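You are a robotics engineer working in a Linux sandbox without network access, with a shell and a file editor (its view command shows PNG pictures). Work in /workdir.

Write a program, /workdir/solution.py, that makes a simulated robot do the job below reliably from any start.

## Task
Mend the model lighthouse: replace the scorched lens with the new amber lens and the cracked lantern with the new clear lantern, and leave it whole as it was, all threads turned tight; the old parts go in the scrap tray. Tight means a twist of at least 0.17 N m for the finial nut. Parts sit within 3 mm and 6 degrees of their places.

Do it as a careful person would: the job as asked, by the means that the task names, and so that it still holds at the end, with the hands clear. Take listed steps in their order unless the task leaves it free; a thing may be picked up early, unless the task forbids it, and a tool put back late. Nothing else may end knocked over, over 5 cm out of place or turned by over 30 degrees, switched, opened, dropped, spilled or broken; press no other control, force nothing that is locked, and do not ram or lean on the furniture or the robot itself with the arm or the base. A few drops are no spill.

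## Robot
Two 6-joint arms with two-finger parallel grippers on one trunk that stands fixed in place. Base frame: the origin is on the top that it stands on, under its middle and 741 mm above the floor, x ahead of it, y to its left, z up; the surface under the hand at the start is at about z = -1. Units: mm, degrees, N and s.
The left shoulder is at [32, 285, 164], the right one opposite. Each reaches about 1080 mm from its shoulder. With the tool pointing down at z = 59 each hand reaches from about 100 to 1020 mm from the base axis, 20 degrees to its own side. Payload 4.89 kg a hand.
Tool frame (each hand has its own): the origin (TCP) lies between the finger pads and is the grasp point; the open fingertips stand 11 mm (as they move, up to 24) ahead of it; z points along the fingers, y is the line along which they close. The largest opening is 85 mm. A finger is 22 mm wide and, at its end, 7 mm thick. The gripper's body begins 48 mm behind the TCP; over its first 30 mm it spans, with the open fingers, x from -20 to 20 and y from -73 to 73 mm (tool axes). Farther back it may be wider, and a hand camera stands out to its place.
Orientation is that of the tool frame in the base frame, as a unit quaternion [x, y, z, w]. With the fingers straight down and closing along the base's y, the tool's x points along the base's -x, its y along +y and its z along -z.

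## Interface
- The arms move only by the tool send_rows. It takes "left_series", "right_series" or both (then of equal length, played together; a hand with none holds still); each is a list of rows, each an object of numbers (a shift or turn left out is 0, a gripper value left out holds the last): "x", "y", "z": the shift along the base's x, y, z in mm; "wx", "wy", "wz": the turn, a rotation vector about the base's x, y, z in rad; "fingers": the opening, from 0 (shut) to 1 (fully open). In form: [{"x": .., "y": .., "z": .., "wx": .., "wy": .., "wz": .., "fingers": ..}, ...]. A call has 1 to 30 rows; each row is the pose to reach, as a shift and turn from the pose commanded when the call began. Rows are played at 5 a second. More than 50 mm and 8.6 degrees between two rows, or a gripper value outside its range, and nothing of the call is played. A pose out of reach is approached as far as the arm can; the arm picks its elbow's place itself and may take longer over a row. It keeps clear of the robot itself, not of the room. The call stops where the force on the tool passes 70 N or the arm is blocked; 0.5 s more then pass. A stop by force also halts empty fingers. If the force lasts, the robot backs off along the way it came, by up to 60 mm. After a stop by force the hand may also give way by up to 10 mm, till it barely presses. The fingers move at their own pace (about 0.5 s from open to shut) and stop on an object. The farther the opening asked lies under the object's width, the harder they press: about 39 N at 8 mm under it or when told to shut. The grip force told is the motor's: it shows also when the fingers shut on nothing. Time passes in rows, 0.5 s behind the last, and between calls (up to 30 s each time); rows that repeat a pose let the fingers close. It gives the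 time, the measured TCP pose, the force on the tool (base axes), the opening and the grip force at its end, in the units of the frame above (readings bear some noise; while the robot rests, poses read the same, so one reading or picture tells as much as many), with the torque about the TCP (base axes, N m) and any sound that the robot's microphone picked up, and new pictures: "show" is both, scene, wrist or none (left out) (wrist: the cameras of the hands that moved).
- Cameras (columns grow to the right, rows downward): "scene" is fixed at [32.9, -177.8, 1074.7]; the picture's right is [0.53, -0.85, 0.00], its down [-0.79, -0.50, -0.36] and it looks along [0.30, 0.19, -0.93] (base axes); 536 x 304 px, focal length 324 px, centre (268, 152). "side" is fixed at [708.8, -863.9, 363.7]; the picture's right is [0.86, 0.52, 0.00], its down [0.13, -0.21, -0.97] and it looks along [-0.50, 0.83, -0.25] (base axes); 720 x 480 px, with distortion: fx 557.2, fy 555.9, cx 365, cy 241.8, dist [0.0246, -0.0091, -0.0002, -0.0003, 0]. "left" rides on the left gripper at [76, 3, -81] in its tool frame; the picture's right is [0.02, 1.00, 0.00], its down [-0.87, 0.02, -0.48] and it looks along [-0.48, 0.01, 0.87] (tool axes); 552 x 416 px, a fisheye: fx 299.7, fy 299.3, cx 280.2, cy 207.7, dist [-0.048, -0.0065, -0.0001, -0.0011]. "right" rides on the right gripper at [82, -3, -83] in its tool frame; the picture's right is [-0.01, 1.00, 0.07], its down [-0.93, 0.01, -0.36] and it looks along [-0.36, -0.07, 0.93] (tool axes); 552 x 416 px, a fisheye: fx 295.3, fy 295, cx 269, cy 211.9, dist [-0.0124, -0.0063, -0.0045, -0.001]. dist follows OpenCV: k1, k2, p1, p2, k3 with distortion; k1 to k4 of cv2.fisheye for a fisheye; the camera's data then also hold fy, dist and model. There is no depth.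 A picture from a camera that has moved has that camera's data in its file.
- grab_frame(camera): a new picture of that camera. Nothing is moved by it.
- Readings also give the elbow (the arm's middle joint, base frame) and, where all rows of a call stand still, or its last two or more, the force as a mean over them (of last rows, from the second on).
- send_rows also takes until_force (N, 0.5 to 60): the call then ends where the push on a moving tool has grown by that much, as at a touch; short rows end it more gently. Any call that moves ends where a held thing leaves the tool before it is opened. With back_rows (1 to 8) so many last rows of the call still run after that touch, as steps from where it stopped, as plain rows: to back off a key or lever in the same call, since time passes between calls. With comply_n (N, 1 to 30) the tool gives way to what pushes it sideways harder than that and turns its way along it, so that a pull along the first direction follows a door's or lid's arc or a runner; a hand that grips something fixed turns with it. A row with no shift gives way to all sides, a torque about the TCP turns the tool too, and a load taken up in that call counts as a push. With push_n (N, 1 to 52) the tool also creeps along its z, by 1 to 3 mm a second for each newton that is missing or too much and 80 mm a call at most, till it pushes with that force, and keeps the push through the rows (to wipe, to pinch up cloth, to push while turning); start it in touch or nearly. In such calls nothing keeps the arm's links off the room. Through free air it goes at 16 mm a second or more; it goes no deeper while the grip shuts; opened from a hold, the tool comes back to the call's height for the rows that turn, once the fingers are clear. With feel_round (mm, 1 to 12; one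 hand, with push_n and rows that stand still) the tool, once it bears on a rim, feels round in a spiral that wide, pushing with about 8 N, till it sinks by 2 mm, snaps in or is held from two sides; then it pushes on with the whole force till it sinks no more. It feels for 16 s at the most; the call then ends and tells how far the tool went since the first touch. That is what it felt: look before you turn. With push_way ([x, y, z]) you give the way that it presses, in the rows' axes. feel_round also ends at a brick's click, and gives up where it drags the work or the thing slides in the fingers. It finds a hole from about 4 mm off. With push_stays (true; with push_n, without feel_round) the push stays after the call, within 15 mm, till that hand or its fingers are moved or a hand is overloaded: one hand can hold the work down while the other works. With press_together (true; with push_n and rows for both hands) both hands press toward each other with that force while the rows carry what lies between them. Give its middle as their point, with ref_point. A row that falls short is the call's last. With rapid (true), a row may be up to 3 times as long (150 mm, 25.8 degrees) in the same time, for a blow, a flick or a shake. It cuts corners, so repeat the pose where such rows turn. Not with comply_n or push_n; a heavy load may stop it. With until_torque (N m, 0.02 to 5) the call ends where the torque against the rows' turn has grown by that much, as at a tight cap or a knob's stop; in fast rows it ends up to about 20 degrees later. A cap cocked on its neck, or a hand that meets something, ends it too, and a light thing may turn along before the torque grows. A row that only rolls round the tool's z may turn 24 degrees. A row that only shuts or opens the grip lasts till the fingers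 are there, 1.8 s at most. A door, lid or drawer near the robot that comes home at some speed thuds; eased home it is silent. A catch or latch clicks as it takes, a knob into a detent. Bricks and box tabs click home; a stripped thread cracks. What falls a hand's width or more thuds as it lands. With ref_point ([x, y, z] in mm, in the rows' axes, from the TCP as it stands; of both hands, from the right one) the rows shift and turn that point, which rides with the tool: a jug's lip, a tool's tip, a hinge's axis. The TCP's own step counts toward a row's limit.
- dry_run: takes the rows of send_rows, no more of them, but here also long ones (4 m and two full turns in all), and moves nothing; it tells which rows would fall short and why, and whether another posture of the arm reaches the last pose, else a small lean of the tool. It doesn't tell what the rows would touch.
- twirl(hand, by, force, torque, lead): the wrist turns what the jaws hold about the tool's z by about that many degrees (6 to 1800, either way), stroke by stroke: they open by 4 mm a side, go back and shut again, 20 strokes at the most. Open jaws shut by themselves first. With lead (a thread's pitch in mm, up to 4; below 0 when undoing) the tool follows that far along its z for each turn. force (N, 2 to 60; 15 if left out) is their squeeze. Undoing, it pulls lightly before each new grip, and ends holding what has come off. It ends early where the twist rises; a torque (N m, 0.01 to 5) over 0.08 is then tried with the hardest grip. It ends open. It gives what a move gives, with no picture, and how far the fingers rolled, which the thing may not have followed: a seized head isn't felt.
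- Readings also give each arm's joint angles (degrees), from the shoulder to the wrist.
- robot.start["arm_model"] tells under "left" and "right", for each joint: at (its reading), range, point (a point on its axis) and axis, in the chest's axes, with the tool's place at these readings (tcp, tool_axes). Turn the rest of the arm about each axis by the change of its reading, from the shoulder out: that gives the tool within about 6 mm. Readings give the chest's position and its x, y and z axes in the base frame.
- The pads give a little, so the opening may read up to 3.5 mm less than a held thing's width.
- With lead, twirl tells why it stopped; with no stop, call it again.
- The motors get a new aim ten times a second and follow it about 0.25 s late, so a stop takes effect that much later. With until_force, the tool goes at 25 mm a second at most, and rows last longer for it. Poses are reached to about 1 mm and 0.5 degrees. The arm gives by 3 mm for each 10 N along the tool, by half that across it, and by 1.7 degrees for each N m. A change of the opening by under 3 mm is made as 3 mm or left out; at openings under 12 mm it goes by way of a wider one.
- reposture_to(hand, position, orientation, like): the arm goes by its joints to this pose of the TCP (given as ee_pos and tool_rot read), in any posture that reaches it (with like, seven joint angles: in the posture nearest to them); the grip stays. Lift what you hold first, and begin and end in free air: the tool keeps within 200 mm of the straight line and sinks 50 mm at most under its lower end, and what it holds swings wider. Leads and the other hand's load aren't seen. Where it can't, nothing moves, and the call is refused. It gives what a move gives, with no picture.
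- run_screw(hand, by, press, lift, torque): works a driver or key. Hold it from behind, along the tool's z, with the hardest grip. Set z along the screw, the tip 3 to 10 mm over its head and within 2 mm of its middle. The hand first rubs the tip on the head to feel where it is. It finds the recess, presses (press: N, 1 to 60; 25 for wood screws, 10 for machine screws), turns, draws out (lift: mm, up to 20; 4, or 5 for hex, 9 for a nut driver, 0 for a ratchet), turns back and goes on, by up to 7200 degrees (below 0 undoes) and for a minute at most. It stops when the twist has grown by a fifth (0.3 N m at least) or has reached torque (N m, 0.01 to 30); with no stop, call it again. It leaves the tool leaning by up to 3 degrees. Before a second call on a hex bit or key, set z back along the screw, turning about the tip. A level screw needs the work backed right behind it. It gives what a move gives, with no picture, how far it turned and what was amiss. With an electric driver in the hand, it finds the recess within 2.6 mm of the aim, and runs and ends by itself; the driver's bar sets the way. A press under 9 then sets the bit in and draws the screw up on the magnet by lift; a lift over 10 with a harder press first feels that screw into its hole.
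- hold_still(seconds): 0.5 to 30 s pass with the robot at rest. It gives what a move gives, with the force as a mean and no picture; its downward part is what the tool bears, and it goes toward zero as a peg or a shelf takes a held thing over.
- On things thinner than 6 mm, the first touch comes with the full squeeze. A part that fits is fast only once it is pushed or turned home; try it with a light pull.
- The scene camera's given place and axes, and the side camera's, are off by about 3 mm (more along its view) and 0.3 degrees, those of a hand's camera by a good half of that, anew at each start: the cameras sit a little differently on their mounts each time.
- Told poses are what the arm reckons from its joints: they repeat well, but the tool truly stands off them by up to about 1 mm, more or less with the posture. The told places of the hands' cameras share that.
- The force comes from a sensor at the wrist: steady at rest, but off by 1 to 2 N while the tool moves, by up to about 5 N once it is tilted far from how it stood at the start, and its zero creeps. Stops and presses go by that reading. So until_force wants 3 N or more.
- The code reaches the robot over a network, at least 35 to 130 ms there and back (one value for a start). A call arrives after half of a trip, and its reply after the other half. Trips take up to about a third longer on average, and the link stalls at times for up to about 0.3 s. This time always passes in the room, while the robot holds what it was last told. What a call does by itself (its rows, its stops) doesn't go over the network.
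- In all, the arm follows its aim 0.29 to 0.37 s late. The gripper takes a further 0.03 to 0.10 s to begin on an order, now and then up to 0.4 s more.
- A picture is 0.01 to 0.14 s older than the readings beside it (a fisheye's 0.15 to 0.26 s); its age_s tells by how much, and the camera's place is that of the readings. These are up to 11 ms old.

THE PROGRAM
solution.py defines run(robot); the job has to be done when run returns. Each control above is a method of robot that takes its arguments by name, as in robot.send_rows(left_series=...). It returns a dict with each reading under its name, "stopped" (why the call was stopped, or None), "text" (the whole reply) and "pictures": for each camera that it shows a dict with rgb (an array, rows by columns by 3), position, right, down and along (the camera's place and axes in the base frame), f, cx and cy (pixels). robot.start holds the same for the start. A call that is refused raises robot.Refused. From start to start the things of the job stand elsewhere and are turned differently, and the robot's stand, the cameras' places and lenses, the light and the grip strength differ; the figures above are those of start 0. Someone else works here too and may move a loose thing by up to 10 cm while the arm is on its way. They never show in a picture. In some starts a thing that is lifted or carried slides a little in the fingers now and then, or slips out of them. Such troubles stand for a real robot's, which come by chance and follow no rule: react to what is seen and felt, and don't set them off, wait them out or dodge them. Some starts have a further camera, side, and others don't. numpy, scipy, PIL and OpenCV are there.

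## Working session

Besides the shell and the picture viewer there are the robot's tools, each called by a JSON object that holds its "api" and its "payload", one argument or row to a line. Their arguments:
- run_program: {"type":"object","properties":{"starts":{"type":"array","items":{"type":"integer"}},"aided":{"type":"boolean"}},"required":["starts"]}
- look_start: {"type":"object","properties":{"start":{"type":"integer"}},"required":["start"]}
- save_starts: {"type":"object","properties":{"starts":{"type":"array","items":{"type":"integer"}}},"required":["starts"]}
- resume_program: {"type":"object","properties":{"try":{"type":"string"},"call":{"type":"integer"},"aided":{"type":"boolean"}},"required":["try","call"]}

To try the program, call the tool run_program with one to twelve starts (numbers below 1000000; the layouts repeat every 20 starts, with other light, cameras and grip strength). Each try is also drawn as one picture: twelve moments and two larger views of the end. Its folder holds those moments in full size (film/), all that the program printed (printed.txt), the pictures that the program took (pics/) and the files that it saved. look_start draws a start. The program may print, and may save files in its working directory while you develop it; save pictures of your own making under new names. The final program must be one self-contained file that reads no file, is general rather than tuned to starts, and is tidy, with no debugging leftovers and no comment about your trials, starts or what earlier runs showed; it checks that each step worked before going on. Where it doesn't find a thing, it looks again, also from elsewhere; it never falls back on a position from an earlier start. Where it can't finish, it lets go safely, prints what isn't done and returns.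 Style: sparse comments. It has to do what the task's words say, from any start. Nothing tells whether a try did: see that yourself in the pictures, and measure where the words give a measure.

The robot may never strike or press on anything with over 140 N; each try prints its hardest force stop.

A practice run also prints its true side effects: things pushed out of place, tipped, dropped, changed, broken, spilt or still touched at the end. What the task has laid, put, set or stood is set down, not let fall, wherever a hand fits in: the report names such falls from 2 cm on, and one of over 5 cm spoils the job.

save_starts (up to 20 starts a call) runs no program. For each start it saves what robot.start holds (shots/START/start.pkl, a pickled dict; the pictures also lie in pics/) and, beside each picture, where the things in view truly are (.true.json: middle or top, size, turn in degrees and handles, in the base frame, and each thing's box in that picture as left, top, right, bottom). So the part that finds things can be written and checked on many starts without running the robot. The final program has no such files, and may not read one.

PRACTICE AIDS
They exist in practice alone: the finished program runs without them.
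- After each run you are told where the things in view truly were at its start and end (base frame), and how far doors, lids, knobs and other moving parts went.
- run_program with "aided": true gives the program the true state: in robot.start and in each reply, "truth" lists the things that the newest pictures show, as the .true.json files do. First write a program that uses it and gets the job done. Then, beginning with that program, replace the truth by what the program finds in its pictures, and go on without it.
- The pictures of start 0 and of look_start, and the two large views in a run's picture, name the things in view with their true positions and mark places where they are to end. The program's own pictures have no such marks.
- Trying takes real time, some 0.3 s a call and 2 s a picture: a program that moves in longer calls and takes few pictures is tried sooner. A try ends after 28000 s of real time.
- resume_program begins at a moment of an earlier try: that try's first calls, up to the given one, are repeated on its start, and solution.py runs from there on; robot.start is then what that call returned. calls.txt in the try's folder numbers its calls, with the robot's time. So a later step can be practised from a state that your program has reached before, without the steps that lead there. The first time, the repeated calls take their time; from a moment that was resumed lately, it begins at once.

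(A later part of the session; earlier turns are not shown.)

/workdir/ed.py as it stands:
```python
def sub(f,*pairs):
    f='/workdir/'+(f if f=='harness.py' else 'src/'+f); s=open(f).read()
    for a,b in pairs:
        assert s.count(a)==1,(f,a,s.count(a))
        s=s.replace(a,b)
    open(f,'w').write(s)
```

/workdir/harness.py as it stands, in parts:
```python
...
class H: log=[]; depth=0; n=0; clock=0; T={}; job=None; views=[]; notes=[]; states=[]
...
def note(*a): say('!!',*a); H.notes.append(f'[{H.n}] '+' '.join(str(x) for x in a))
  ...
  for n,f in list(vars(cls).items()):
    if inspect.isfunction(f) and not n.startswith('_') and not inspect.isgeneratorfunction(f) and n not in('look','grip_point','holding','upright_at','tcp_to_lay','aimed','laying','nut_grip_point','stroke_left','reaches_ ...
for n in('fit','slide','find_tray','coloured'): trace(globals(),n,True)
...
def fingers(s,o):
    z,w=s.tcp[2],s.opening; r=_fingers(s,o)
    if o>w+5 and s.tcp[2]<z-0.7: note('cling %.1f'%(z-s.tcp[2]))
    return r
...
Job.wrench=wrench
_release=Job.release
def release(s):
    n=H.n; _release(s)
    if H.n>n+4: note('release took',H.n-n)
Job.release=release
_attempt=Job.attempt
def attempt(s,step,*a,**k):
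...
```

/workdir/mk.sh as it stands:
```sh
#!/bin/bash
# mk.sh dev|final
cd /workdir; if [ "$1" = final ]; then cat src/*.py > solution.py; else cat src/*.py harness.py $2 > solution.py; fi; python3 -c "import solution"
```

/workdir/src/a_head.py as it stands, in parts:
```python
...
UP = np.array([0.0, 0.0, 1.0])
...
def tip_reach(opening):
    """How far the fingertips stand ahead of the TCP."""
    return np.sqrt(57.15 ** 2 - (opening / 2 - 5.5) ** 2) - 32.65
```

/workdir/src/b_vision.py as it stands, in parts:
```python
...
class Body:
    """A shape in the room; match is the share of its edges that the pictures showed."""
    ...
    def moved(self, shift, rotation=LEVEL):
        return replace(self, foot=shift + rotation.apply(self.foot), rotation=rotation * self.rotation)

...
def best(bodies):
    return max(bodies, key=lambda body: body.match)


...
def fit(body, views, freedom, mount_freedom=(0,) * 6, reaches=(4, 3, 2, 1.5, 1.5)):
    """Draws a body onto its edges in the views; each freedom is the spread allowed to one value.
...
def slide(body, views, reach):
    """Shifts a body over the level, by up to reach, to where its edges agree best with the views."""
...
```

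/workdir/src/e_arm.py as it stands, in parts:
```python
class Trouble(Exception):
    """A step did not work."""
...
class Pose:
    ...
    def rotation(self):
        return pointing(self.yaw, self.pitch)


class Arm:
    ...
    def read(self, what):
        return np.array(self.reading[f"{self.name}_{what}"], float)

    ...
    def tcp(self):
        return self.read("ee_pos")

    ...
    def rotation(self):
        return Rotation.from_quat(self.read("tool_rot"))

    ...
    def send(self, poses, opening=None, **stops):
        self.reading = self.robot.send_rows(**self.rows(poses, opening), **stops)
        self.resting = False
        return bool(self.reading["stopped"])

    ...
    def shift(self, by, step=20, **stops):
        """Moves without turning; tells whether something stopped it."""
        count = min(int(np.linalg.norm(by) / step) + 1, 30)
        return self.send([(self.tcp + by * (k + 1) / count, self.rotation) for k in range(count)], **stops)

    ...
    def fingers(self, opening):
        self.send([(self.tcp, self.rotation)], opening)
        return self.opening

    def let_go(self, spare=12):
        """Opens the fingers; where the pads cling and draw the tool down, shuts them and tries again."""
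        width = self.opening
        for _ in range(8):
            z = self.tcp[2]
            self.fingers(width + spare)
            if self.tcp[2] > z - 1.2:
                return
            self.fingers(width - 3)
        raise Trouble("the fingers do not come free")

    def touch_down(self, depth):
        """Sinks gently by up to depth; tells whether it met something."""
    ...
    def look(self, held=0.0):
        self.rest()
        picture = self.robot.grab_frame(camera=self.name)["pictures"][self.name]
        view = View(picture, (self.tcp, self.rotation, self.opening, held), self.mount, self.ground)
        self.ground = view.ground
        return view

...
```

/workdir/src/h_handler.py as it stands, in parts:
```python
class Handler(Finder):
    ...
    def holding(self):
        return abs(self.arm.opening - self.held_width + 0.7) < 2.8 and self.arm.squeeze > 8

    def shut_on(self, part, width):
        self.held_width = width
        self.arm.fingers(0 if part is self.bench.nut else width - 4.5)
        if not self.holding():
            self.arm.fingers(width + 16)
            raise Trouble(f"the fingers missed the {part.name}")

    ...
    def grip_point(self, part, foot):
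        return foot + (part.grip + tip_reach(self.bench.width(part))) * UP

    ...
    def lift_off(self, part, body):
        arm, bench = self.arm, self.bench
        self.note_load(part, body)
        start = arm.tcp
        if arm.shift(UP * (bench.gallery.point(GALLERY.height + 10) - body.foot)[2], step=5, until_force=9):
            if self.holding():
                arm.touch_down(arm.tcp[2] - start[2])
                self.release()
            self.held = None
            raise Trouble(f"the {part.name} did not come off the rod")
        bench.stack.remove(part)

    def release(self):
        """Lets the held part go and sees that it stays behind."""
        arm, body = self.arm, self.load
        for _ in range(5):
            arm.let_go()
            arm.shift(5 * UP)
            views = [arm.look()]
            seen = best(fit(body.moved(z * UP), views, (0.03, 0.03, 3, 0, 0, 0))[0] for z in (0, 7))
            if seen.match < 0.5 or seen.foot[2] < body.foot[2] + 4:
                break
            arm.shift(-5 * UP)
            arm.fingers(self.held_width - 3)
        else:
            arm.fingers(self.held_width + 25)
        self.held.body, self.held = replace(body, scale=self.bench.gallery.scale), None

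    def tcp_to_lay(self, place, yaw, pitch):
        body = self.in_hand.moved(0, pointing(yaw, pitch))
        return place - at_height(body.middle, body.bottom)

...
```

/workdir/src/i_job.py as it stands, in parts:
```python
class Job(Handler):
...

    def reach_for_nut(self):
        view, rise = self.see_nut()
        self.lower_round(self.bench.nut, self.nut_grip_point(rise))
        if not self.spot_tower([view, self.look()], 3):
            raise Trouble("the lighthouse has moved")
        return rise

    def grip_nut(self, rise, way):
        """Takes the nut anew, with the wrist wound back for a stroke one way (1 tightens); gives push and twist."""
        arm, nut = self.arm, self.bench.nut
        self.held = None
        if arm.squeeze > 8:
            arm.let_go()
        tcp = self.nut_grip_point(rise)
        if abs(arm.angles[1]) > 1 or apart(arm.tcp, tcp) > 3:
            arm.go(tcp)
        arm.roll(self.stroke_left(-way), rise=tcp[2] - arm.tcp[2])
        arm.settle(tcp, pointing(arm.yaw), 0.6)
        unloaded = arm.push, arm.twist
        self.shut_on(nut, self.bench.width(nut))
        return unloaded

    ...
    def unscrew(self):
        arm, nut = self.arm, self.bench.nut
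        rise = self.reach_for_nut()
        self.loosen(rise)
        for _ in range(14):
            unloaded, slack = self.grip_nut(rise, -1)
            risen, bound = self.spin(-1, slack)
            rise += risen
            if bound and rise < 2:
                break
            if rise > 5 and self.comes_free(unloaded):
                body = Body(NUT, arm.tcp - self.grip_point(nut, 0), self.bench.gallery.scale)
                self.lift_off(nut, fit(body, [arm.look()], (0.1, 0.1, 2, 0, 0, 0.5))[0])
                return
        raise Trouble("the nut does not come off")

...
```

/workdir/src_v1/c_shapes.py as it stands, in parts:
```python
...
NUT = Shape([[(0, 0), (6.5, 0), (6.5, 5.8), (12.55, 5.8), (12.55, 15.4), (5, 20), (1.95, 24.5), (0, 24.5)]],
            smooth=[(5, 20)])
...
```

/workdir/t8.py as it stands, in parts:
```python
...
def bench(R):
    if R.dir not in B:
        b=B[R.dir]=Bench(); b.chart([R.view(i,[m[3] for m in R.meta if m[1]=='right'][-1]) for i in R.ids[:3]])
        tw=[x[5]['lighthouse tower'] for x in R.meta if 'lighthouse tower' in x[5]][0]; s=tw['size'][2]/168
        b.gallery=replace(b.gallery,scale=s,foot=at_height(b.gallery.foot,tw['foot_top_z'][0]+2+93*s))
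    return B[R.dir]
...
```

```bash
cd /workdir && cat src/f_bench.py; cat x_stuck.py; cat dv.py; cat ed.py
```

```text
@dataclass(eq=False)
class Part:
    """seat: its foot over the gallery's; grip and waist: the fingertips and its widest place over its foot;
    rests: the tilts at which it lies or can be let go."""

    name: str
    shape: Shape
    cue: object
    seat: float
    grip: float
    waist: float
    rests: tuple
    body: Body = None

    @property
    def reversible(self):
        return max(self.rests) == 90


class Bench:
    """What is known of the things on the table."""

    GALLERY_HEIGHT, ROCK_RADIUS, TRAY_FLOOR, SCRAP_RIM, SPARES_RIM = 93, 64, 4, 25, 11

    def __init__(self):
        self.nut = Part("finial nut", NUT, yellow, 60.8, 4.5, 10.6, (0, 44, 90, 141))
        self.roof = Part("roof", ROOF, red, 40.3, 2.2, 4.2, (0, 59, 149, 180))
        self.old_lantern = Part("cracked lantern", OLD_LANTERN, warm, 3, 17, 18.5, (0, 90))
        self.old_lens = Part("scorched lens", LENS, brown, 10.3, 5, 12.8, (0, 90))
        self.lantern = Part("clear lantern", LANTERN, wiry, 3, 17, 18.5, (0, 90))
        self.lens = Part("amber lens", LENS, yellow, 10.3, 5, 12.8, (0, 90))
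        self.parts = [self.nut, self.roof, self.old_lantern, self.old_lens, self.lantern, self.lens]
        self.stack = [self.old_lens, self.old_lantern, self.roof, self.nut]
        self.gallery = self.scrap = self.spares = self.clutter = None
        self.bad_spots = []

    def is_scrap(self, part):
        return part in (self.old_lantern, self.old_lens)

    def width(self, part):
        return 2 * part.shape.radius * self.gallery.scale

    @property
    def table(self):
        return self.gallery.point(-self.GALLERY_HEIGHT)[2]

    def tower_shape(self):
        shape = GALLERY
        for part in self.stack:
            shape = shape.carrying(part.shape, part.seat)
        return shape

    @property
    def tower(self):
        return replace(self.gallery, shape=self.tower_shape())

    @tower.setter
    def tower(self, body):
        self.gallery = replace(body, shape=GALLERY)

    def seated(self, part):
        return Body(part.shape, self.gallery.point(part.seat), self.gallery.scale)

    def loose(self, but=None):
        return [p.body for p in self.parts if p.body and p is not but and p not in self.stack]

    def trays(self):
        return [(t, rim) for t, rim in ((self.scrap, self.SCRAP_RIM), (self.spares, self.SPARES_RIM)) if t]

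    def floor(self, point):
        in_tray = any(tray.margin(point) > 0 for tray, _ in self.trays())
        return at_height(point, self.table + self.TRAY_FLOOR * in_tray)

    def chart(self, views):
        """Finds the lighthouse, the trays and all else that stands about; tells whether that worked."""
        shape = self.tower_shape()
        found = [slide(Body(shape, at_height(p, 86), 0.98), views, 22) for p, _ in spots(views, red, 27, 135, 5)]
        tower = max(found, key=lambda body: body.match, default=None)
        if tower is None or tower.match < 0.3:
            return False
        self.tower = fit(tower, views, (3, 3, 6, 0, 0, 2))[0]
        self.scrap = find_tray(views, grey, self.table + self.SCRAP_RIM)
        self.spares = find_tray(views, teal, self.table + self.SPARES_RIM)
        taken = blend(views, bare, self.table)[0] < 0.55
        taken &= apart(CELLS, tower.foot) > self.ROCK_RADIUS + 25
        for tray, _ in self.trays():
            taken &= tray.margin(CELLS) < -28
        taken &= ndimage.uniform_filter(taken.astype(float), 5) > 0.25
        self.clutter = ndimage.distance_transform_edt(~np.pad(taken[1:-1, 1:-1], 1, constant_values=True)) * CELL
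        return self.scrap is not None

    def poses(self, part, place):
        """The ways in which a part can lie at a place, tilt by tilt."""
        headings = np.arange(18) * (10 if part.reversible else 20)
        return [[Body(part.shape, place, self.gallery.scale, leaning(heading, tilt)).resting_on(place)
                 for heading in (headings if tilt % 180 else [0])] for tilt in part.rests]

    def refit(self, body, views):
        """Fits a part as it lies on a flat floor or, if that is clearly better, as it leans on something."""
        flat = fit(body, views, (3, 3, 1, *((6, 2) if 1 < body.tilt < 179 else (0, 0)), 0.3))[0]
        if flat.match > 0.6:
            return flat
        propped = fit(flat, views, (4, 4, 6, 15, 15, 0), reaches=(8, 6, 4, 3, 2, 1.5, 1.5))[0]
        return propped if propped.match > flat.match + 0.15 else flat

    def likeliest(self, part, place, view):
        """The pose of a part near a place that agrees best with a close view."""
        reach = part.shape.radius + 6
        found = [sorted((slide(pose, [view], reach) for pose in poses), key=lambda body: -body.match)[:3]
                 for poses in self.poses(part, place)]
        return best(self.refit(body, [view]) for body in sum(found, []))

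    def sightings(self, part, view):
        """Where a part seems to lie in a view from afar."""
        found = []
        for place, _ in spots([view], part.cue, part.shape.radius, self.table + part.shape.height / 2, 40):
            if self.from_clutter(place[None])[0] < 20 or self.behind_tower(place, view):
                continue
            if all(apart(place, other.middle) > other.shape.radius for other in self.loose(part)):
                found.append(best(slide(pose, [view], 16) for pose in sum(self.poses(part, self.floor(place)), [])))
        return [body for body in found if body.match > 0.2]

    def behind_tower(self, place, view):
        ray = np.linspace(place, view.camera()[0], 60)
        return (apart(ray, self.gallery.foot)[ray[:, 2] < self.table + 170] < 30).any()

    def from_clutter(self, points):
        cells = np.moveaxis((points - CELLS[0, 0])[..., :2] / CELL, -1, 0)
        return ndimage.map_coordinates(self.clutter, cells, order=1)

    def room(self, points, but=None):
        """How far points are, on the level, from the known things that reach up to them."""
        posts = [(self.gallery.foot, self.ROCK_RADIUS, self.table + 25), (self.gallery.foot, 38, self.table + 185)]
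        posts += [(b.middle, b.shape.radius + 1, b.middle[2] + b.shape.radius) for b in self.loose(but)]
        gaps = [(apart(points, centre) - radius, top) for centre, radius, top in posts]
        gaps += [(np.abs(tray.margin(points)) - 6, self.table + rim) for tray, rim in self.trays()]
        return np.min([np.maximum(gap, 3 * (points[..., 2] - top)) for gap, top in gaps], axis=0)

    def crowding(self, pose, but=None):
        """How badly an open hand at this pose is hemmed in."""
        half, tip = pose.width / 2 + 7, tip_reach(pose.width + 14)
        hand = [(x, y, z) for x in (-11, 0, 11) for y, z in ((half, tip), (half + 8, tip), (half + 16, tip - 25))]
        hand += [(x, y, z) for x in (-20, 20) for y, z in ((max(half + 30, 64), tip - 55), (74, -70))]
        hand += [(-40, 0, -80), (-35, 25, -80), (60, 25, -60), (85, 0, -60), (110, 25, -60)]
        points = pose.tcp + pose.rotation.apply(np.vstack([hand, np.multiply(hand, [1, -1, 1])]))
        gap = self.room(points, but).min()
        return max(0, 14 - gap, 14 - 3 * gap) + np.clip(40 - self.from_clutter(points), 0, None).mean() / 2

    def clears(self, wrist):
        """Whether an arm's wrist keeps off the table and all that stands on it."""
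        heights = wrist[:, 2] - self.table
        return (heights.min() > 72 and self.room(wrist - 50 * UP).min() > 60
                and (self.from_clutter(wrist) > 60)[heights < 200].all())

    def free_spots(self, arms, near, but=None):
        """Clear places on the table that both arms reach, the best first."""
        cells = CELLS.reshape(-1, 3) + self.table * UP
        merit = np.minimum(np.minimum(self.room(cells, but), self.from_clutter(cells) - 40), 70)
        merit -= 0.12 * apart(cells, near) + 2 * np.clip(190 - cells[:, 0], 0, None)
        for centre, radius in [(arm.base, 300) for arm in arms] + [(spot, 70) for spot in self.bad_spots]:
            merit -= 500 * (apart(cells, centre) < radius)
        for _ in range(6):
            spot = cells[merit.argmax()]
            yield spot
            merit -= 500 * (apart(cells, spot) < 50)

    def scrap_spots(self, part, arm):
        """Places in the scrap tray that an arm reaches, the best first."""
        places = np.array([self.floor(self.scrap.spot(a, b)) for a in range(-48, 49, 8) for b in range(-28, 29, 7)])
        room = self.room(places, part) - part.shape.radius
        merit = np.minimum(room, 24) + 0.05 * apart(places, self.scrap.centre) + 0.02 * places[:, 0]
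        merit -= sum(50 * (apart(places, spot) < 35) for spot in self.bad_spots)
        usable = (apart(places, arm.base) > Arm.NEAREST) & (room > 9)
        return places[usable][np.argsort(-merit[usable])][:8]

    def spot_scrap_tray(self, views):
        """Finds the scrap tray again; what lies in it has gone along."""
        old, new = self.scrap, find_tray(views, grey, self.table + self.SCRAP_RIM, self.scrap.centre)
        if new and apart(new.centre, old.centre) > 15:
            for part in self.parts:
                if part.body and old.margin(part.body.middle) > 0:
                    spin = turn(UP, wrapped(new.heading - old.heading, 180))
                    part.body = part.body.moved(-old.centre).moved(new.centre, spin)
        self.scrap = new or old
        return new is not None



def _run(robot):
    job=Job(robot); arm=job.arm
    arm.let_go(); note('free after',H.n,arm.tcp,arm.push,arm.opening); robot.grab_frame(camera='right'); note(tru('finial nut'))
    arm.roll(60); robot.grab_frame(camera='right'); note(tru('finial nut'))
import glob,cam
for f in sorted(glob.glob('/workdir/src/*.py')): exec(compile(open(f).read(),f,'exec'))
def draw(view,bodies,k=4,size=100,centre=None,text=''):
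    c=view.project(bodies[0].middle) if centre is None else np.array(centre,float)
    M=np.array([[k,0,k*(size/2-c[0])],[0,k,k*(size/2-c[1])]])
    im=cv2.warpAffine(view.rgb[:,:,::-1].copy(),M,(int(size*k),int(size*k)),flags=cv2.INTER_CUBIC)
    for b in bodies:
        _,px,n,_=b.outline(view)
        if not len(px): continue
        o,s=nearest_edges(view,px,n,1.5)
        for p,ok in zip(px,(abs(o)<.8)&(s>4)):
            cv2.circle(im,tuple(int(round(v)) for v in M@np.r_[p,1]),1,(0,255,0) if ok else (255,0,255),-1)
    cv2.putText(im,text,(3,14),0,0.45,(0,255,255),1)
    return im
def sheet(ims,cols,out='/workdir/v/m.png'):
    ims=list(ims)
    while len(ims)%cols: ims.append(ims[0]*0)
    cv2.imwrite(out,np.vstack([np.hstack(ims[j:j+cols]) for j in range(0,len(ims),cols)]))
import pickle,os
np.set_printoptions(precision=2,suppress=True,linewidth=170)
class Run:
    def __init__(s,name):
        s.dir=sorted(glob.glob(f'/workdir/runs/{name}*'))[-1]; s.meta=pickle.load(open(s.dir+'/views.pkl','rb'))
        s.files=[f for f in sorted(glob.glob(s.dir+'/pics/*.png')) if f.endswith(('left.png','right.png')) and not os.path.basename(f).startswith('000')]
        s.ids=[m[0] for m in s.meta]; s.files=s.files[len(s.files)-len(s.ids):]
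    def view(s,n,mount=None):
        k=s.ids.index(n); _,name,h,m,g,T=s.meta[k]
        v=View(cam.load(s.files[k]),(h[0],Rotation.from_quat(h[1]),*h[2:]),m if mount is None else mount,g); v.T=T; v.id=n; return v
def sub(f,*pairs):
    f='/workdir/'+(f if f=='harness.py' else 'src/'+f); s=open(f).read()
    for a,b in pairs:
        assert s.count(a)==1,(f,a,s.count(a))
        s=s.replace(a,b)
    open(f,'w').write(s)
```

```bash
cd /workdir && ls runs | tail -12; for r in $(ls -d runs/* | tail -2); do echo == $r; cat $r/log.txt | cut -c1-220; ls $r/pics; done
```

```text
030_start37
031_start37
032_start41
033_start41
034_start45
034_start47
034_start51
034_start53
034_start56
034_start58
035_start37
036_start53
== runs/035_start37
   1  122.4 > r 1  [363.8, -19.4, 177.3] j7 -168.0 F [-0.4, 0.7, -1.8] Tz 0.01 w 38.1 g 0.0  
   1  122.4 !! cling 2.5
   2  124.2 > r 1  [363.9, -19.5, 180.0] j7 -168.0 F [-2.3, 0.0, -0.9] Tz 0.0 w 25.3 g 36.5  
   3  129.9 > r 1  [363.6, -19.5, 177.6] j7 -168.0 F [-0.5, 0.9, -6.6] Tz 0.0 w 36.5 g 0.0  
   3  129.9 !! cling 2.4
   4  131.1 > r 1  [363.8, -19.7, 179.9] j7 -168.1 F [-0.5, -0.7, -0.6] Tz 0.03 w 25.6 g 39.7  
   5  133.0 > r 1  [363.6, -19.1, 179.7] j7 -168.1 F [0.0, 3.7, -3.1] Tz -0.02 w 37.8 g 0.0  
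   5  133.0 !! free after 5 [363.6 -19.1 179.7] -3.1 37.8
   6  133.0 !! finial nut@6 [365.0, -24.0, 166.0] z[153.0, 178.0] yaw119.0 tilt1
   7  134.3 > r 3  [364.9, -19.4, 178.7] j7 -108.4 F [3.4, 1.2, 1.2] Tz 0.02 w 37.8 g 0.1  
   8  134.3 !! finial nut@8 [363.0, -22.0, 166.0] z[153.0, 178.0] yaw58.0 tilt1
117_right.json
117_right.png
119_right.json
119_right.png
== runs/036_start53
   1   92.1 > r 1  [314.7, 17.9, 172.0] j7 -167.9 F [-1.0, -1.2, -7.4] Tz 0.02 w 36.7 g 0.1  
   1   92.1 !! cling 2.2
   2   93.4 > r 1  [314.2, 17.4, 174.3] j7 -167.9 F [-1.9, -1.1, 0.6] Tz 0.0 w 24.1 g 18.2  
   3   94.5 > r 1  [315.1, 17.4, 174.1] j7 -167.9 F [0.9, -2.4, -1.2] Tz 0.02 w 36.0 g 0.1  
   3   94.5 !! free after 3 [315.1  17.4 174.1] -1.2 36.0
   4   94.5 !! finial nut@4 [312.0, 22.0, 160.0] z[148.0, 172.0] yaw165.0 tilt2
   5   96.0 > r 3  [314.1, 17.2, 171.7] j7 -108.2 F [-1.7, -2.4, -0.4] Tz 0.0 w 36.4 g 0.0  
   6   96.0 !! finial nut@6 [315.0, 19.0, 159.0] z[147.0, 171.0] yaw105.0 tilt0
093_right.json
093_right.png
096_right.json
096_right.png
```

```bash
cd /workdir && cat mont.py; python3 mont.py v/m.png 2 1.3 runs/035_start37/pics/117_right.png runs/035_start37/pics/119_right.png runs/036_start53/pics/093_right.png runs/036_start53/pics/096_right.png
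```

```text
import sys,cv2,numpy as np,os
out,cols,scale=sys.argv[1],int(sys.argv[2]),float(sys.argv[3])
ims=[]
for f in sys.argv[4:]:
    im=cv2.imread(f); im=cv2.resize(im,(int(552*scale),int(416*scale)),interpolation=cv2.INTER_CUBIC if scale>1 else cv2.INTER_AREA)
    cv2.putText(im,f.split('/')[1][:14]+' '+os.path.basename(f)[:-4],(3,14),0,0.45,(0,255,255),1); ims.append(im)
while len(ims)%cols: ims.append(ims[0]*0)
cv2.imwrite(out,np.vstack([np.hstack(ims[j:j+cols]) for j in range(0,len(ims),cols)]))
```

View /workdir/v/m.png

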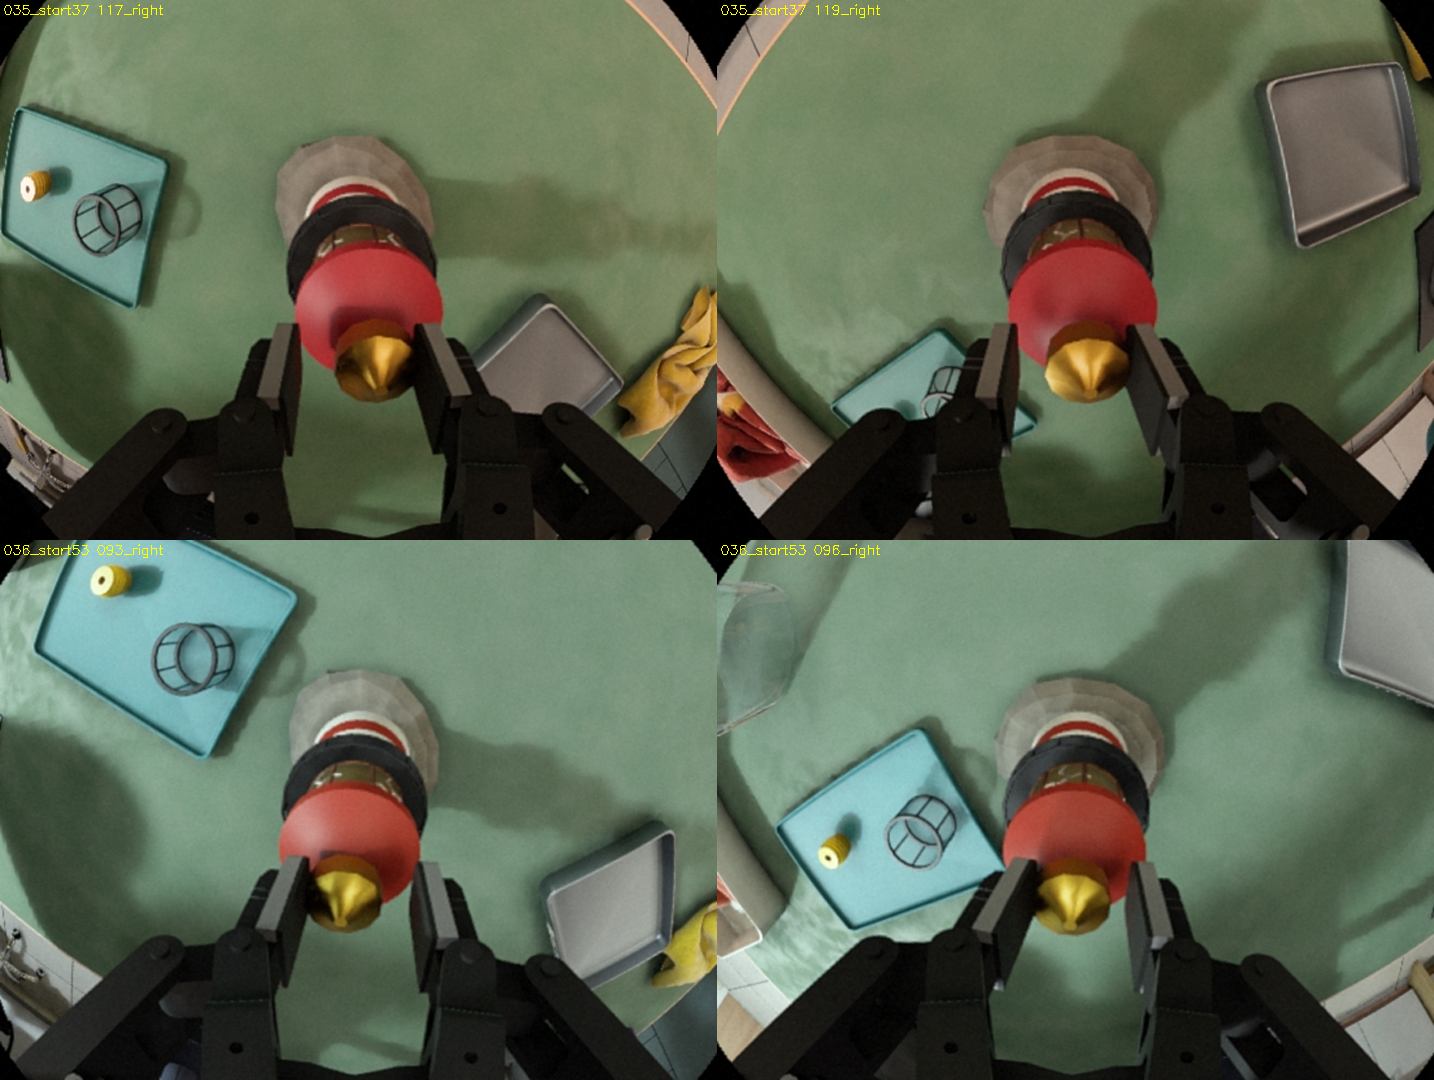

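```bash
cd /workdir && cat > x_stuck.py <<'E'

def _run(robot):
    job=Job(robot); arm=job.arm; w=arm.opening
    body=Body(NUT,arm.tcp-(4.5+tip_reach(w))*UP,(w+0.7)/25.1)
    def test():
        z,t=arm.tcp[2],H.clock; arm.fingers(w+12); t=H.clock-t
        b=slide(body,[arm.look()],7); off=arm.rotation.inv().apply(b.foot-arm.tcp)[1]
        note('dz %.1f off %.1f m %.2f t %.1f'%(z-arm.tcp[2],off,b.match,t),arm.read('ft_force'))
        return z-arm.tcp[2]<1.2 and abs(off)<2.5
    good=0
    for k in range(12):
        good+=test()
        if good==2: break
        arm.fingers(w-3)
    H.notes=[n for n in H.notes if 'cling' not in n]
E
./mk.sh dev x_stuck.py
```

```text
(no output)
```

{"api": "resume_program", "payload": {
  "try": "027_start37",
  "call": 88,
  "aided": true
}}

```text
start 37: the program ran to its end; ended at 135 s after 19 calls; force stops 0; side effects: the hand isn't clear of lh finial; lh finial was turned back after it was tightened; picture: runs/037_start37/film.png
truly, at the start (base frame, mm): lighthouse tower middle [364.0, -20.0, 76.0], turned -120.0 degrees; amber lens middle [283.0, 243.0, 10.0], turned -117.0 degrees; clear lantern middle [291.0, 150.0, 16.0], turned 7.0 degrees; lantern roof middle [363.0, -20.0, 137.0], turned -120.0 degrees; finial nut middle [363.0, -20.0, 160.0], turned -120.0 degrees; cracked lantern middle [363.0, -20.0, 108.0], turned -120.0 degrees; scrap tray top [296.0, -253.0, -3.0], turned -103.0 degrees; red t-shirt middle [390.0, 456.0, 34.0], its own corners (two of the hem, then the upper outer ends) [[388.0, 530.0, -1.0], [407.0, 444.0, -1.0], [287.0, 436.0, -2.0], [470.0, 512.0, -2.0]], the middle of its top edge [322.0, 380.0, 1.0], 16% lying open; shirt basket middle [381.0, 459.0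, 22.0], turned -178.0 degrees
truly, at the end (base frame, mm): lighthouse tower middle [365.0, -21.0, 76.0], turned -119.0 degrees; amber lens middle [283.0, 243.0, 10.0], turned -117.0 degrees; clear lantern middle [291.0, 150.0, 16.0], turned 7.0 degrees; lantern roof middle [365.0, -21.0, 137.0], turned -118.0 degrees; finial nut middle [364.0, -21.0, 164.0], turned 118.0 degrees; cracked lantern middle [364.0, -21.0, 108.0], turned -119.0 degrees; scrap tray top [296.0, -253.0, -3.0], turned -103.0 degrees; scrap tray middle [296.0, -253.0, 6.0], turned -103.0 degrees; spares tray middle [276.0, 211.0, -1.0], turned -88.0 degrees
[3] dz 2.6 off -1.4 m 0.29 t 117.8 [-0.4  0.5 -8.1]
[7] dz 2.6 off -1.6 m 0.27 t 1.1 [ 0.1  1.5 -2.6]
[11] dz 0.4 off -6.3 m 0.37 t 2.5 [ 0.3 -2.3 -2.2]
[15] dz 0.3 off -0.0 m 0.46 t 1.1 [ 0.4  0.4 -0.2]
[19] dz 0.2 off -0.0 m 0.48 t 1.0 [ 0.   1.1 -0.2]
cpu 0
```

{"api": "resume_program", "payload": {
  "try": "034_start53",
  "call": 73,
  "aided": true
}}

```text
start 53: the program ran to its end; ended at 134 s after 48 calls; force stops 0; side effects: lh finial is still touched; lh finial was turned back after it was tightened; picture: runs/038_start53/film.png
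truly, at the start (base frame, mm): lighthouse tower middle [315.0, 18.0, 77.0], turned -122.0 degrees; amber lens middle [324.0, 235.0, 14.0], turned -47.0 degrees; clear lantern middle [310.0, 144.0, 20.0], turned 4.0 degrees; lantern roof middle [315.0, 18.0, 135.0], turned -122.0 degrees; finial nut middle [315.0, 18.0, 156.0], turned -122.0 degrees; cracked lantern middle [315.0, 18.0, 107.0], turned -122.0 degrees; scrap tray top [332.0, -275.0, 3.0], turned -117.0 degrees; water jug middle [537.0, 220.0, 103.0], turned -6.0 degrees; scrap tray middle [332.0, -275.0, 11.0], turned -117.0 degrees; polishing cloth middle [423.0, -472.0, 16.0], its own corners [[502.0, -489.0, -1.0], [516.0, -414.0, 11.0], [314.0, -475.0, -1.0], [399.0, -588.0, -1.0]], 29% lying open; red t-shirt middle [424.0, 450.0, 40.0], its own corners (two of the hem, then the upper outer ends) [[422.0, 524.0, 4.0], [441.0, 439.0, 4.0], [321.0, 431.0, 3.0], [504.0, 507.0, 3.0]], the middle of its top edge [356.0, 375.0, 7.0], 16% lying open
truly, at the end (base frame, mm): lighthouse tower middle [315.0, 17.0, 77.0], turned -121.0 degrees; amber lens middle [324.0, 235.0, 14.0], turned -47.0 degrees; clear lantern middle [310.0, 144.0, 20.0], turned 4.0 degrees; lantern roof middle [314.0, 17.0, 135.0], turned -119.0 degrees; finial nut middle [315.0, 17.0, 159.0], turned 165.0 degrees; cracked lantern middle [315.0, 17.0, 107.0], turned -121.0 degrees; scrap tray top [332.0, -275.0, 3.0], turned -117.0 degrees; spares tray middle [308.0, 202.0, 4.0], turned -88.0 degrees; water jug middle [537.0, 220.0, 103.0], turned -6.0 degrees; scrap tray middle [332.0, -275.0, 11.0], turned -117.0 degrees
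[3] dz 2.2 off -3.4 m 0.32 t 92.1 [-0.8 -0.7 -8.2]
[7] dz 0.3 off -0.2 m 0.18 t 1.1 [ 0.2 -2.6 -1. ]
[11] dz 0.1 off -3.1 m 0.50 t 1.1 [ 0.5 -0.7  0. ]
[15] dz 0.0 off -3.4 m 0.51 t 1.1 [0.5 0.1 0.4]
[19] dz 0.1 off -3.4 m 0.48 t 1.1 [ 0.6 -0.2  0.4]
[23] dz 1.2 off -3.7 m 0.49 t 1.1 [ 0.4 -0.2  0.9]
[27] dz 0.0 off -3.8 m 0.50 t 1.1 [ 0.1 -0.4  1. ]
[31] dz 0.0 off -3.8 m 0.51 t 1.1 [ 0.1 -1.1  0.7]
[35] dz 0.0 off -3.8 m 0.50 t 1.1 [ 0.1 -0.5  0.4]
[39] dz 0.1 off -3.8 m 0.50 t 1.2 [-0.3 -0.2  0.4]
[43] dz 0.1 off -3.8 m 0.50 t 1.2 [ 0.  -0.3  0.3]
[47] dz 0.0 off -3.8 m 0.49 t 1.2 [ 0.   0.3 -0.1]
cpu 1
```

```bash
cd /workdir && ls runs/038_start53/pics/*.png | tr '\n' ' '; python3 - <<'E'
import cv2,glob,numpy as np
fs=sorted(glob.glob('runs/038_start53/pics/*.png'))
ims=[cv2.resize(cv2.imread(f)[200:380,170:370],None,fx=2,fy=2,interpolation=cv2.INTER_CUBIC) for f in [fs[0],fs[1],fs[2],fs[-1]]]
cv2.imwrite('v/m.png',np.hstack(ims))
E
grep '>' runs/038_start53/log.txt | grep -v slide | cut -c1-130 | head -12
```

```text
runs/038_start53/pics/093_right.png runs/038_start53/pics/097_right.png runs/038_start53/pics/102_right.png runs/038_start53/pics/107_right.png runs/038_start53/pics/111_right.png runs/038_start53/pics/116_right.png runs/038_start53/pics/120_right.png runs/038_start53/pics/125_right.png runs/038_start53/pics/129_right.png runs/038_start53/pics/134_right.png runs/038_start53/pics/138_right.png runs/038_start53/pics/143_right.png    1   92.1 > r 1  [314.7, 17.9, 172.0] j7 -167.9 F [-1.0, -1.2, -7.4] Tz 0.02 w 36.7 g 0.1  
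   4   94.6 > r 1  [314.5, 17.4, 174.3] j7 -167.9 F [-0.5, -0.7, 0.1] Tz 0.0 w 24.1 g 17.9  
   5   95.7 > r 1  [314.8, 17.0, 174.1] j7 -167.9 F [0.3, -2.6, -1.4] Tz 0.0 w 36.0 g 0.1  
   8   98.2 > r 1  [314.9, 17.7, 174.5] j7 -168.1 F [0.4, -0.6, 0.0] Tz -0.01 w 24.1 g 17.5  
   9   99.3 > r 1  [314.9, 17.7, 174.4] j7 -167.9 F [0.5, -0.6, 0.0] Tz -0.01 w 36.4 g 0.0  
  12  101.8 > r 1  [314.9, 17.3, 174.6] j7 -167.9 F [1.1, -1.6, -0.5] Tz -0.04 w 24.1 g 16.4  
  13  102.9 > r 1  [314.9, 17.3, 174.5] j7 -167.9 F [0.7, 0.1, 0.0] Tz 0.0 w 36.4 g 0.1  
  16  105.4 > r 1  [314.9, 17.3, 174.7] j7 -167.9 F [0.3, 0.0, 0.4] Tz -0.01 w 24.1 g 16.8  
  17  106.5 > r 1  [314.9, 17.2, 174.6] j7 -167.9 F [0.3, 0.0, 0.3] Tz -0.02 w 36.4 g 0.1  
  20  109.0 > r 1  [314.9, 17.2, 174.8] j7 -167.9 F [-0.3, -0.9, 2.9] Tz -0.01 w 24.1 g 16.9  
  21  110.1 > r 1  [315.0, 17.3, 173.6] j7 -167.9 F [0.3, -0.1, 0.8] Tz 0.0 w 36.4 g 0.0  
  24  112.6 > r 1  [315.0, 17.2, 173.7] j7 -167.8 F [0.1, -0.3, 1.0] Tz 0.0 w 24.1 g 17.0  
```

View /workdir/v/m.png

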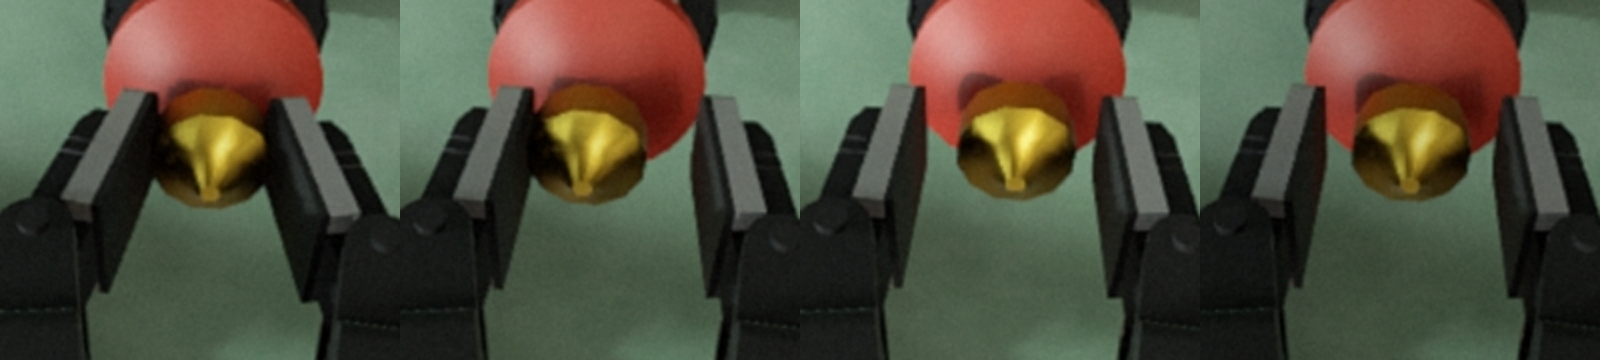

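```bash
cd /workdir && python3 - <<'E'
from ed import sub
sub('e_arm.py',('''    def let_go(self, spare=12):
        """Opens the fingers; where the pads cling and draw the tool down, shuts them and tries again."""
        width = self.opening
        for _ in range(8):
            z = self.tcp[2]
            self.fingers(width + spare)
            if self.tcp[2] > z - 1.2:
                return
            self.fingers(width - 3)
        raise Trouble("the fingers do not come free")

''',''))
s=open('src/h_handler.py').read()
a=s.index('    def release(self):'); b=s.index('    def tcp_to_lay')
s=s[:a]+'''    def clings(self, body, lift):
        """Whether a body has gone along with the pads, which were opened and lifted."""
        views, across = [self.arm.look()], self.arm.rotation.apply([0, 1, 0])
        shifts = [0 * UP, 1.4 * lift * UP, lift * UP + 6 * across, lift * UP - 6 * across]
        seen = best(fit(body.moved(shift), views, (0.15, 0.15, 3, 0, 0, 0))[0] for shift in shifts)
        shift = seen.foot - body.foot
        return seen.match > 0.45 and (abs(shift @ across) > 4 or lift and shift[2] > 0.8 * lift)

    def let_go(self, body, lift=0):
        """Opens the fingers round a body; where it clings to them, shuts them and tries again."""
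        arm, width = self.arm, self.arm.opening
        for _ in range(12):
            z = arm.tcp[2]
            arm.fingers(width + 12)
            if arm.tcp[2] > z - 1.5:
                arm.shift(lift * UP)
                if not self.clings(body, lift):
                    return
                arm.shift(-lift * UP)
            arm.fingers(width - 3)
        arm.fingers(width + 12)

    def release(self):
        body = self.load
        self.let_go(body, lift=5)
        self.held.body, self.held = replace(body, scale=self.bench.gallery.scale), None

'''+s[b:]
open('src/h_handler.py','w').write(s)
sub('e_arm.py',('''        count = min(int(np.linalg.norm(by) / step) + 1, 30)
        return self.send(''','''        count = min(int(np.ceil(np.linalg.norm(by) / step)), 30)
        return count > 0 and self.send('''))
E
grep -n "def shift" -A5 src/e_arm.py; grep -n "let_go" src/*.py
```

```text
134:    def shift(self, by, step=20, **stops):
135-        """Moves without turning; tells whether something stopped it."""
136-        count = min(int(np.ceil(np.linalg.norm(by) / step)), 30)
137-        return count > 0 and self.send([(self.tcp + by * (k + 1) / count, self.rotation) for k in range(count)], **stops)
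138-
139-    def settle(self, position, rotation, tolerance=0.5):
src/h_handler.py:153:    def let_go(self, body, lift=0):
src/h_handler.py:169:        self.let_go(body, lift=5)
src/i_job.py:44:            arm.let_go()
src/i_job.py:203:            arm.let_go(16 if arm.opening > 10 else 40)
```

```bash
cd /workdir && python3 - <<'E'
from ed import sub
sub('h_handler.py',('''        return abs(self.arm.opening - self.held_width + 0.7) < 2.8 and self.arm.squeeze > 8
''','''        return self.arm.squeeze > 8 and self.arm.opening > 0.4 * self.held_width
'''),('''        self.arm.fingers(0 if part is self.bench.nut else width - 4.5)
        if not self.holding():
''','''        opening = self.arm.fingers(0 if part is self.bench.nut else width - 4.5)
        if not self.holding() or not -3.5 < opening - width < 2:
'''))
sub('i_job.py',('''        self.held = None
        if arm.squeeze > 8:
            arm.let_go()
''','''        if arm.squeeze > 8:
            self.let_go(self.load if self.held else self.gripped_nut())
        self.held = None
'''),('''    def reach_for_nut(self):''','''    def gripped_nut(self):
        return Body(NUT, self.arm.tcp - self.grip_point(self.bench.nut, 0), self.bench.gallery.scale)

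    def reach_for_nut(self):'''),
('''                body = Body(NUT, arm.tcp - self.grip_point(nut, 0), self.bench.gallery.scale)
                self.lift_off(nut, fit(body, [arm.look()], (0.1, 0.1, 2, 0, 0, 0.5))[0])
''','''                self.lift_off(nut, fit(self.gripped_nut(), [arm.look()], (0.1, 0.1, 2, 0, 0, 0.5))[0])
'''),
('''            arm.let_go(16 if arm.opening > 10 else 40)
''','''            self.let_go(self.gripped_nut())
'''))
sub('harness.py',("'nut_grip_point',","'nut_grip_point','gripped_nut',"),
('''_release=Job.release
def release(s):
    n=H.n; _release(s)
    if H.n>n+4: note('release took',H.n-n)
Job.release=release
''','''_clings=Job.clings
def clings(s,*a):
    r=_clings(s,*a)
    if r: note('clings',a[1])
    return r
Job.clings=clings
'''),("s.tcp[2]<z-0.7","s.tcp[2]<z-1.5"))
E
./mk.sh dev
```

```text
(no output)
```

{"api": "run_program", "payload": {
  "starts": [37,41,35,44],
  "aided": true
}}

```text
start 37: the program ran to its end; ended at 777 s after 660 calls; force stops 0; side effects: none; picture: runs/039_start37/film.png
truly, at the start (base frame, mm): lighthouse tower middle [364.0, -20.0, 76.0], turned -120.0 degrees; amber lens middle [283.0, 243.0, 10.0], turned -117.0 degrees; clear lantern middle [291.0, 150.0, 16.0], turned 7.0 degrees; lantern roof middle [363.0, -20.0, 137.0], turned -120.0 degrees; finial nut middle [363.0, -20.0, 160.0], turned -120.0 degrees; cracked lantern middle [363.0, -20.0, 108.0], turned -120.0 degrees; scrap tray top [296.0, -253.0, -3.0], turned -103.0 degrees; red t-shirt middle [390.0, 456.0, 34.0], its own corners (two of the hem, then the upper outer ends) [[388.0, 530.0, -1.0], [407.0, 444.0, -1.0], [287.0, 436.0, -2.0], [470.0, 512.0, -2.0]], the middle of its top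 edge [322.0, 380.0, 1.0], 16% lying open; shirt basket middle [381.0, 459.0, 22.0], turned -178.0 degrees
truly, at the end (base frame, mm): lighthouse tower middle [365.0, -19.0, 76.0], turned -115.0 degrees; amber lens middle [365.0, -19.0, 109.0], turned -115.0 degrees; clear lantern middle [365.0, -19.0, 108.0], turned 7.0 degrees; lantern roof middle [365.0, -19.0, 137.0], turned -108.0 degrees; finial nut middle [365.0, -19.0, 160.0], turned -130.0 degrees; scorched lens middle [309.0, -295.0, 10.0], turned -120.0 degrees; cracked lantern middle [321.0, -224.0, 16.0], turned -177.0 degrees; scrap tray top [296.0, -253.0, -3.0], turned -103.0 degrees
The lighthouse is mended.
[63] - g92 23 23 20 14 9 3 1
[81] TROUBLE in unscrew : the nut does not come off
[103] - g91 1 2 1
[311] TROUBLE in pick_up : the clear lantern has moved
[431] TROUBLE in travel : the right arm did not get to [239.  32. 236.]
[633] + g92 22 22 27 37
cpu 19

start 41: the program ran to its end; ended at 645 s after 504 calls; force stops 0; side effects: none; picture: runs/039_start41/film.png
truly, at the start (base frame, mm): lighthouse tower middle [367.0, 8.0, 79.0], turned -49.0 degrees; amber lens middle [346.0, 240.0, 13.0], turned 144.0 degrees; clear lantern middle [335.0, 171.0, 19.0], turned 170.0 degrees; lantern roof middle [367.0, 7.0, 140.0], turned -49.0 degrees; finial nut middle [367.0, 7.0, 163.0], turned -49.0 degrees; cracked lantern middle [367.0, 7.0, 111.0], turned -49.0 degrees; scrap tray top [328.0, -255.0, 0.0], turned -103.0 degrees; book middle [605.0, 92.0, 96.0], turned -167.0 degrees; red t-shirt middle [496.0, 451.0, 37.0], its own corners (two of the hem, then the upper outer ends) [[505.0, 524.0, 2.0], [511.0, 437.0, 2.0], [391.0, 446.0, 1.0], [583.0, 496.0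, 1.0]], the middle of its top edge [417.0, 386.0, 5.0], 16% lying open; spares tray middle [331.0, 214.0, 1.0], turned -99.0 degrees; shirt basket middle [488.0, 455.0, 26.0], turned 174.0 degrees; pen pot middle [589.0, -92.0, 45.0], turned 100.0 degrees
truly, at the end (base frame, mm): lighthouse tower middle [370.0, 11.0, 79.0], turned -34.0 degrees; amber lens middle [370.0, 10.0, 112.0], turned 125.0 degrees; clear lantern middle [370.0, 11.0, 111.0], turned 150.0 degrees; lantern roof middle [370.0, 10.0, 140.0], turned -6.0 degrees; finial nut middle [370.0, 10.0, 163.0], turned 119.0 degrees; scorched lens middle [345.0, -300.0, 13.0], turned -12.0 degrees; cracked lantern middle [352.0, -228.0, 19.0], turned -75.0 degrees; scrap tray top [328.0, -255.0, 0.0], turned -103.0 degrees
The lighthouse is mended.
[64] - g67 16 16 11 8 3 1
[477] + g67 16 21 23 21 23 20
cpu 11

start 35: the program ran to its end; ended at 666 s after 540 calls; force stops 0; side effects: none; picture: runs/039_start35/film.png
truly, at the start (base frame, mm): lighthouse tower middle [187.0, 42.0, 78.0], turned -68.0 degrees; amber lens middle [303.0, 280.0, 13.0], turned 21.0 degrees; clear lantern middle [338.0, 180.0, 19.0], turned 147.0 degrees; lantern roof middle [187.0, 41.0, 138.0], turned -68.0 degrees; finial nut middle [187.0, 41.0, 160.0], turned -68.0 degrees; cracked lantern middle [187.0, 41.0, 109.0], turned -68.0 degrees; scrap tray top [429.0, -172.0, 0.0], turned -84.0 degrees; red t-shirt middle [430.0, 495.0, 37.0], its own corners (two of the hem, then the upper outer ends) [[423.0, 569.0, 2.0], [447.0, 485.0, 2.0], [328.0, 470.0, 1.0], [506.0, 557.0, 1.0]], the middle of its top edge [366.0, 416.0, 5.0], 16% lying open; shirt basket middle [420.0, 498.0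, 25.0], turned -174.0 degrees; cleaner bottle middle [650.0, -67.0, 122.0], turned 147.0 degrees; spares tray middle [330.0, 241.0, 2.0], turned -78.0 degrees; scrap tray middle [429.0, -172.0, 9.0], turned -84.0 degrees
truly, at the end (base frame, mm): lighthouse tower middle [190.0, 44.0, 78.0], turned -86.0 degrees; amber lens middle [190.0, 44.0, 110.0], turned -2.0 degrees; clear lantern middle [189.0, 44.0, 109.0], turned 123.0 degrees; lantern roof middle [190.0, 43.0, 138.0], turned -86.0 degrees; finial nut middle [189.0, 44.0, 160.0], turned 101.0 degrees; scorched lens middle [447.0, -125.0, 13.0], turned -112.0 degrees; cracked lantern middle [450.0, -202.0, 19.0], turned -116.0 degrees; scrap tray top [429.0, -172.0, 0.0], turned -84.0 degrees
The lighthouse is mended.
[65] - g34 9 7 16 13 11
[73] TROUBLE in unscrew : the nut does not come off
[92] - g34 7 3 1
[290] pecks amber lens 2
[438] pecks finial nut 2
[499] + g34 9 12 11 7 10
[513] + g34 14 18 18 19 15
cpu 11

start 44: the program ran to its end; ended at 701 s after 746 calls; force stops 0; side effects: none; picture: runs/039_start44/film.png
truly, at the start (base frame, mm): lighthouse tower middle [330.0, -138.0, 82.0], turned -81.0 degrees; amber lens middle [280.0, 131.0, 14.0], turned 128.0 degrees; clear lantern middle [272.0, 54.0, 20.0], turned 24.0 degrees; lantern roof middle [330.0, -139.0, 143.0], turned -81.0 degrees; finial nut middle [330.0, -139.0, 166.0], turned -81.0 degrees; cracked lantern middle [330.0, -139.0, 114.0], turned -81.0 degrees; scrap tray top [235.0, -377.0, 2.0], turned -88.0 degrees; small spray bottle middle [552.0, -33.0, 110.0], turned -141.0 degrees; polishing cloth middle [330.0, -568.0, 16.0], its own corners [[408.0, -591.0, -1.0], [428.0, -517.0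, 10.0], [222.0, -562.0, -1.0], [298.0, -681.0, -1.0]], 29% lying open
truly, at the end (base frame, mm): lighthouse tower middle [331.0, -138.0, 82.0], turned -81.0 degrees; amber lens middle [331.0, -139.0, 115.0], turned 128.0 degrees; clear lantern middle [331.0, -138.0, 114.0], turned 23.0 degrees; lantern roof middle [330.0, -139.0, 143.0], turned -81.0 degrees; finial nut middle [330.0, -138.0, 165.0], turned -171.0 degrees; scorched lens middle [251.0, -326.0, 14.0], turned -51.0 degrees; cracked lantern middle [252.0, -400.0, 20.0], turned -115.0 degrees; scrap tray top [235.0, -377.0, 2.0], turned -88.0 degrees
Stopped: there is no room for the hand with the cracked lantern. Not done: check that the cracked lantern is in the tray; check that the scorched lens is in the tray.
[71] - g53 14 14 10 5 4 1
[418] pecks finial nut 2
[485] + g53 10 16 23 27
[536] TROUBLE in handiest : there is no room for the hand with the cracked lantern
[578] TROUBLE in handiest : there is no room for the hand with the cracked lantern
[620] TROUBLE in handiest : there is no room for the hand with the cracked lantern
[662] TROUBLE in handiest : there is no room for the hand with the cracked lantern
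[704] TROUBLE in handiest : there is no room for the hand with the cracked lantern
[746] TROUBLE in handiest : there is no room for the hand with the cracked lantern
cpu 13
```

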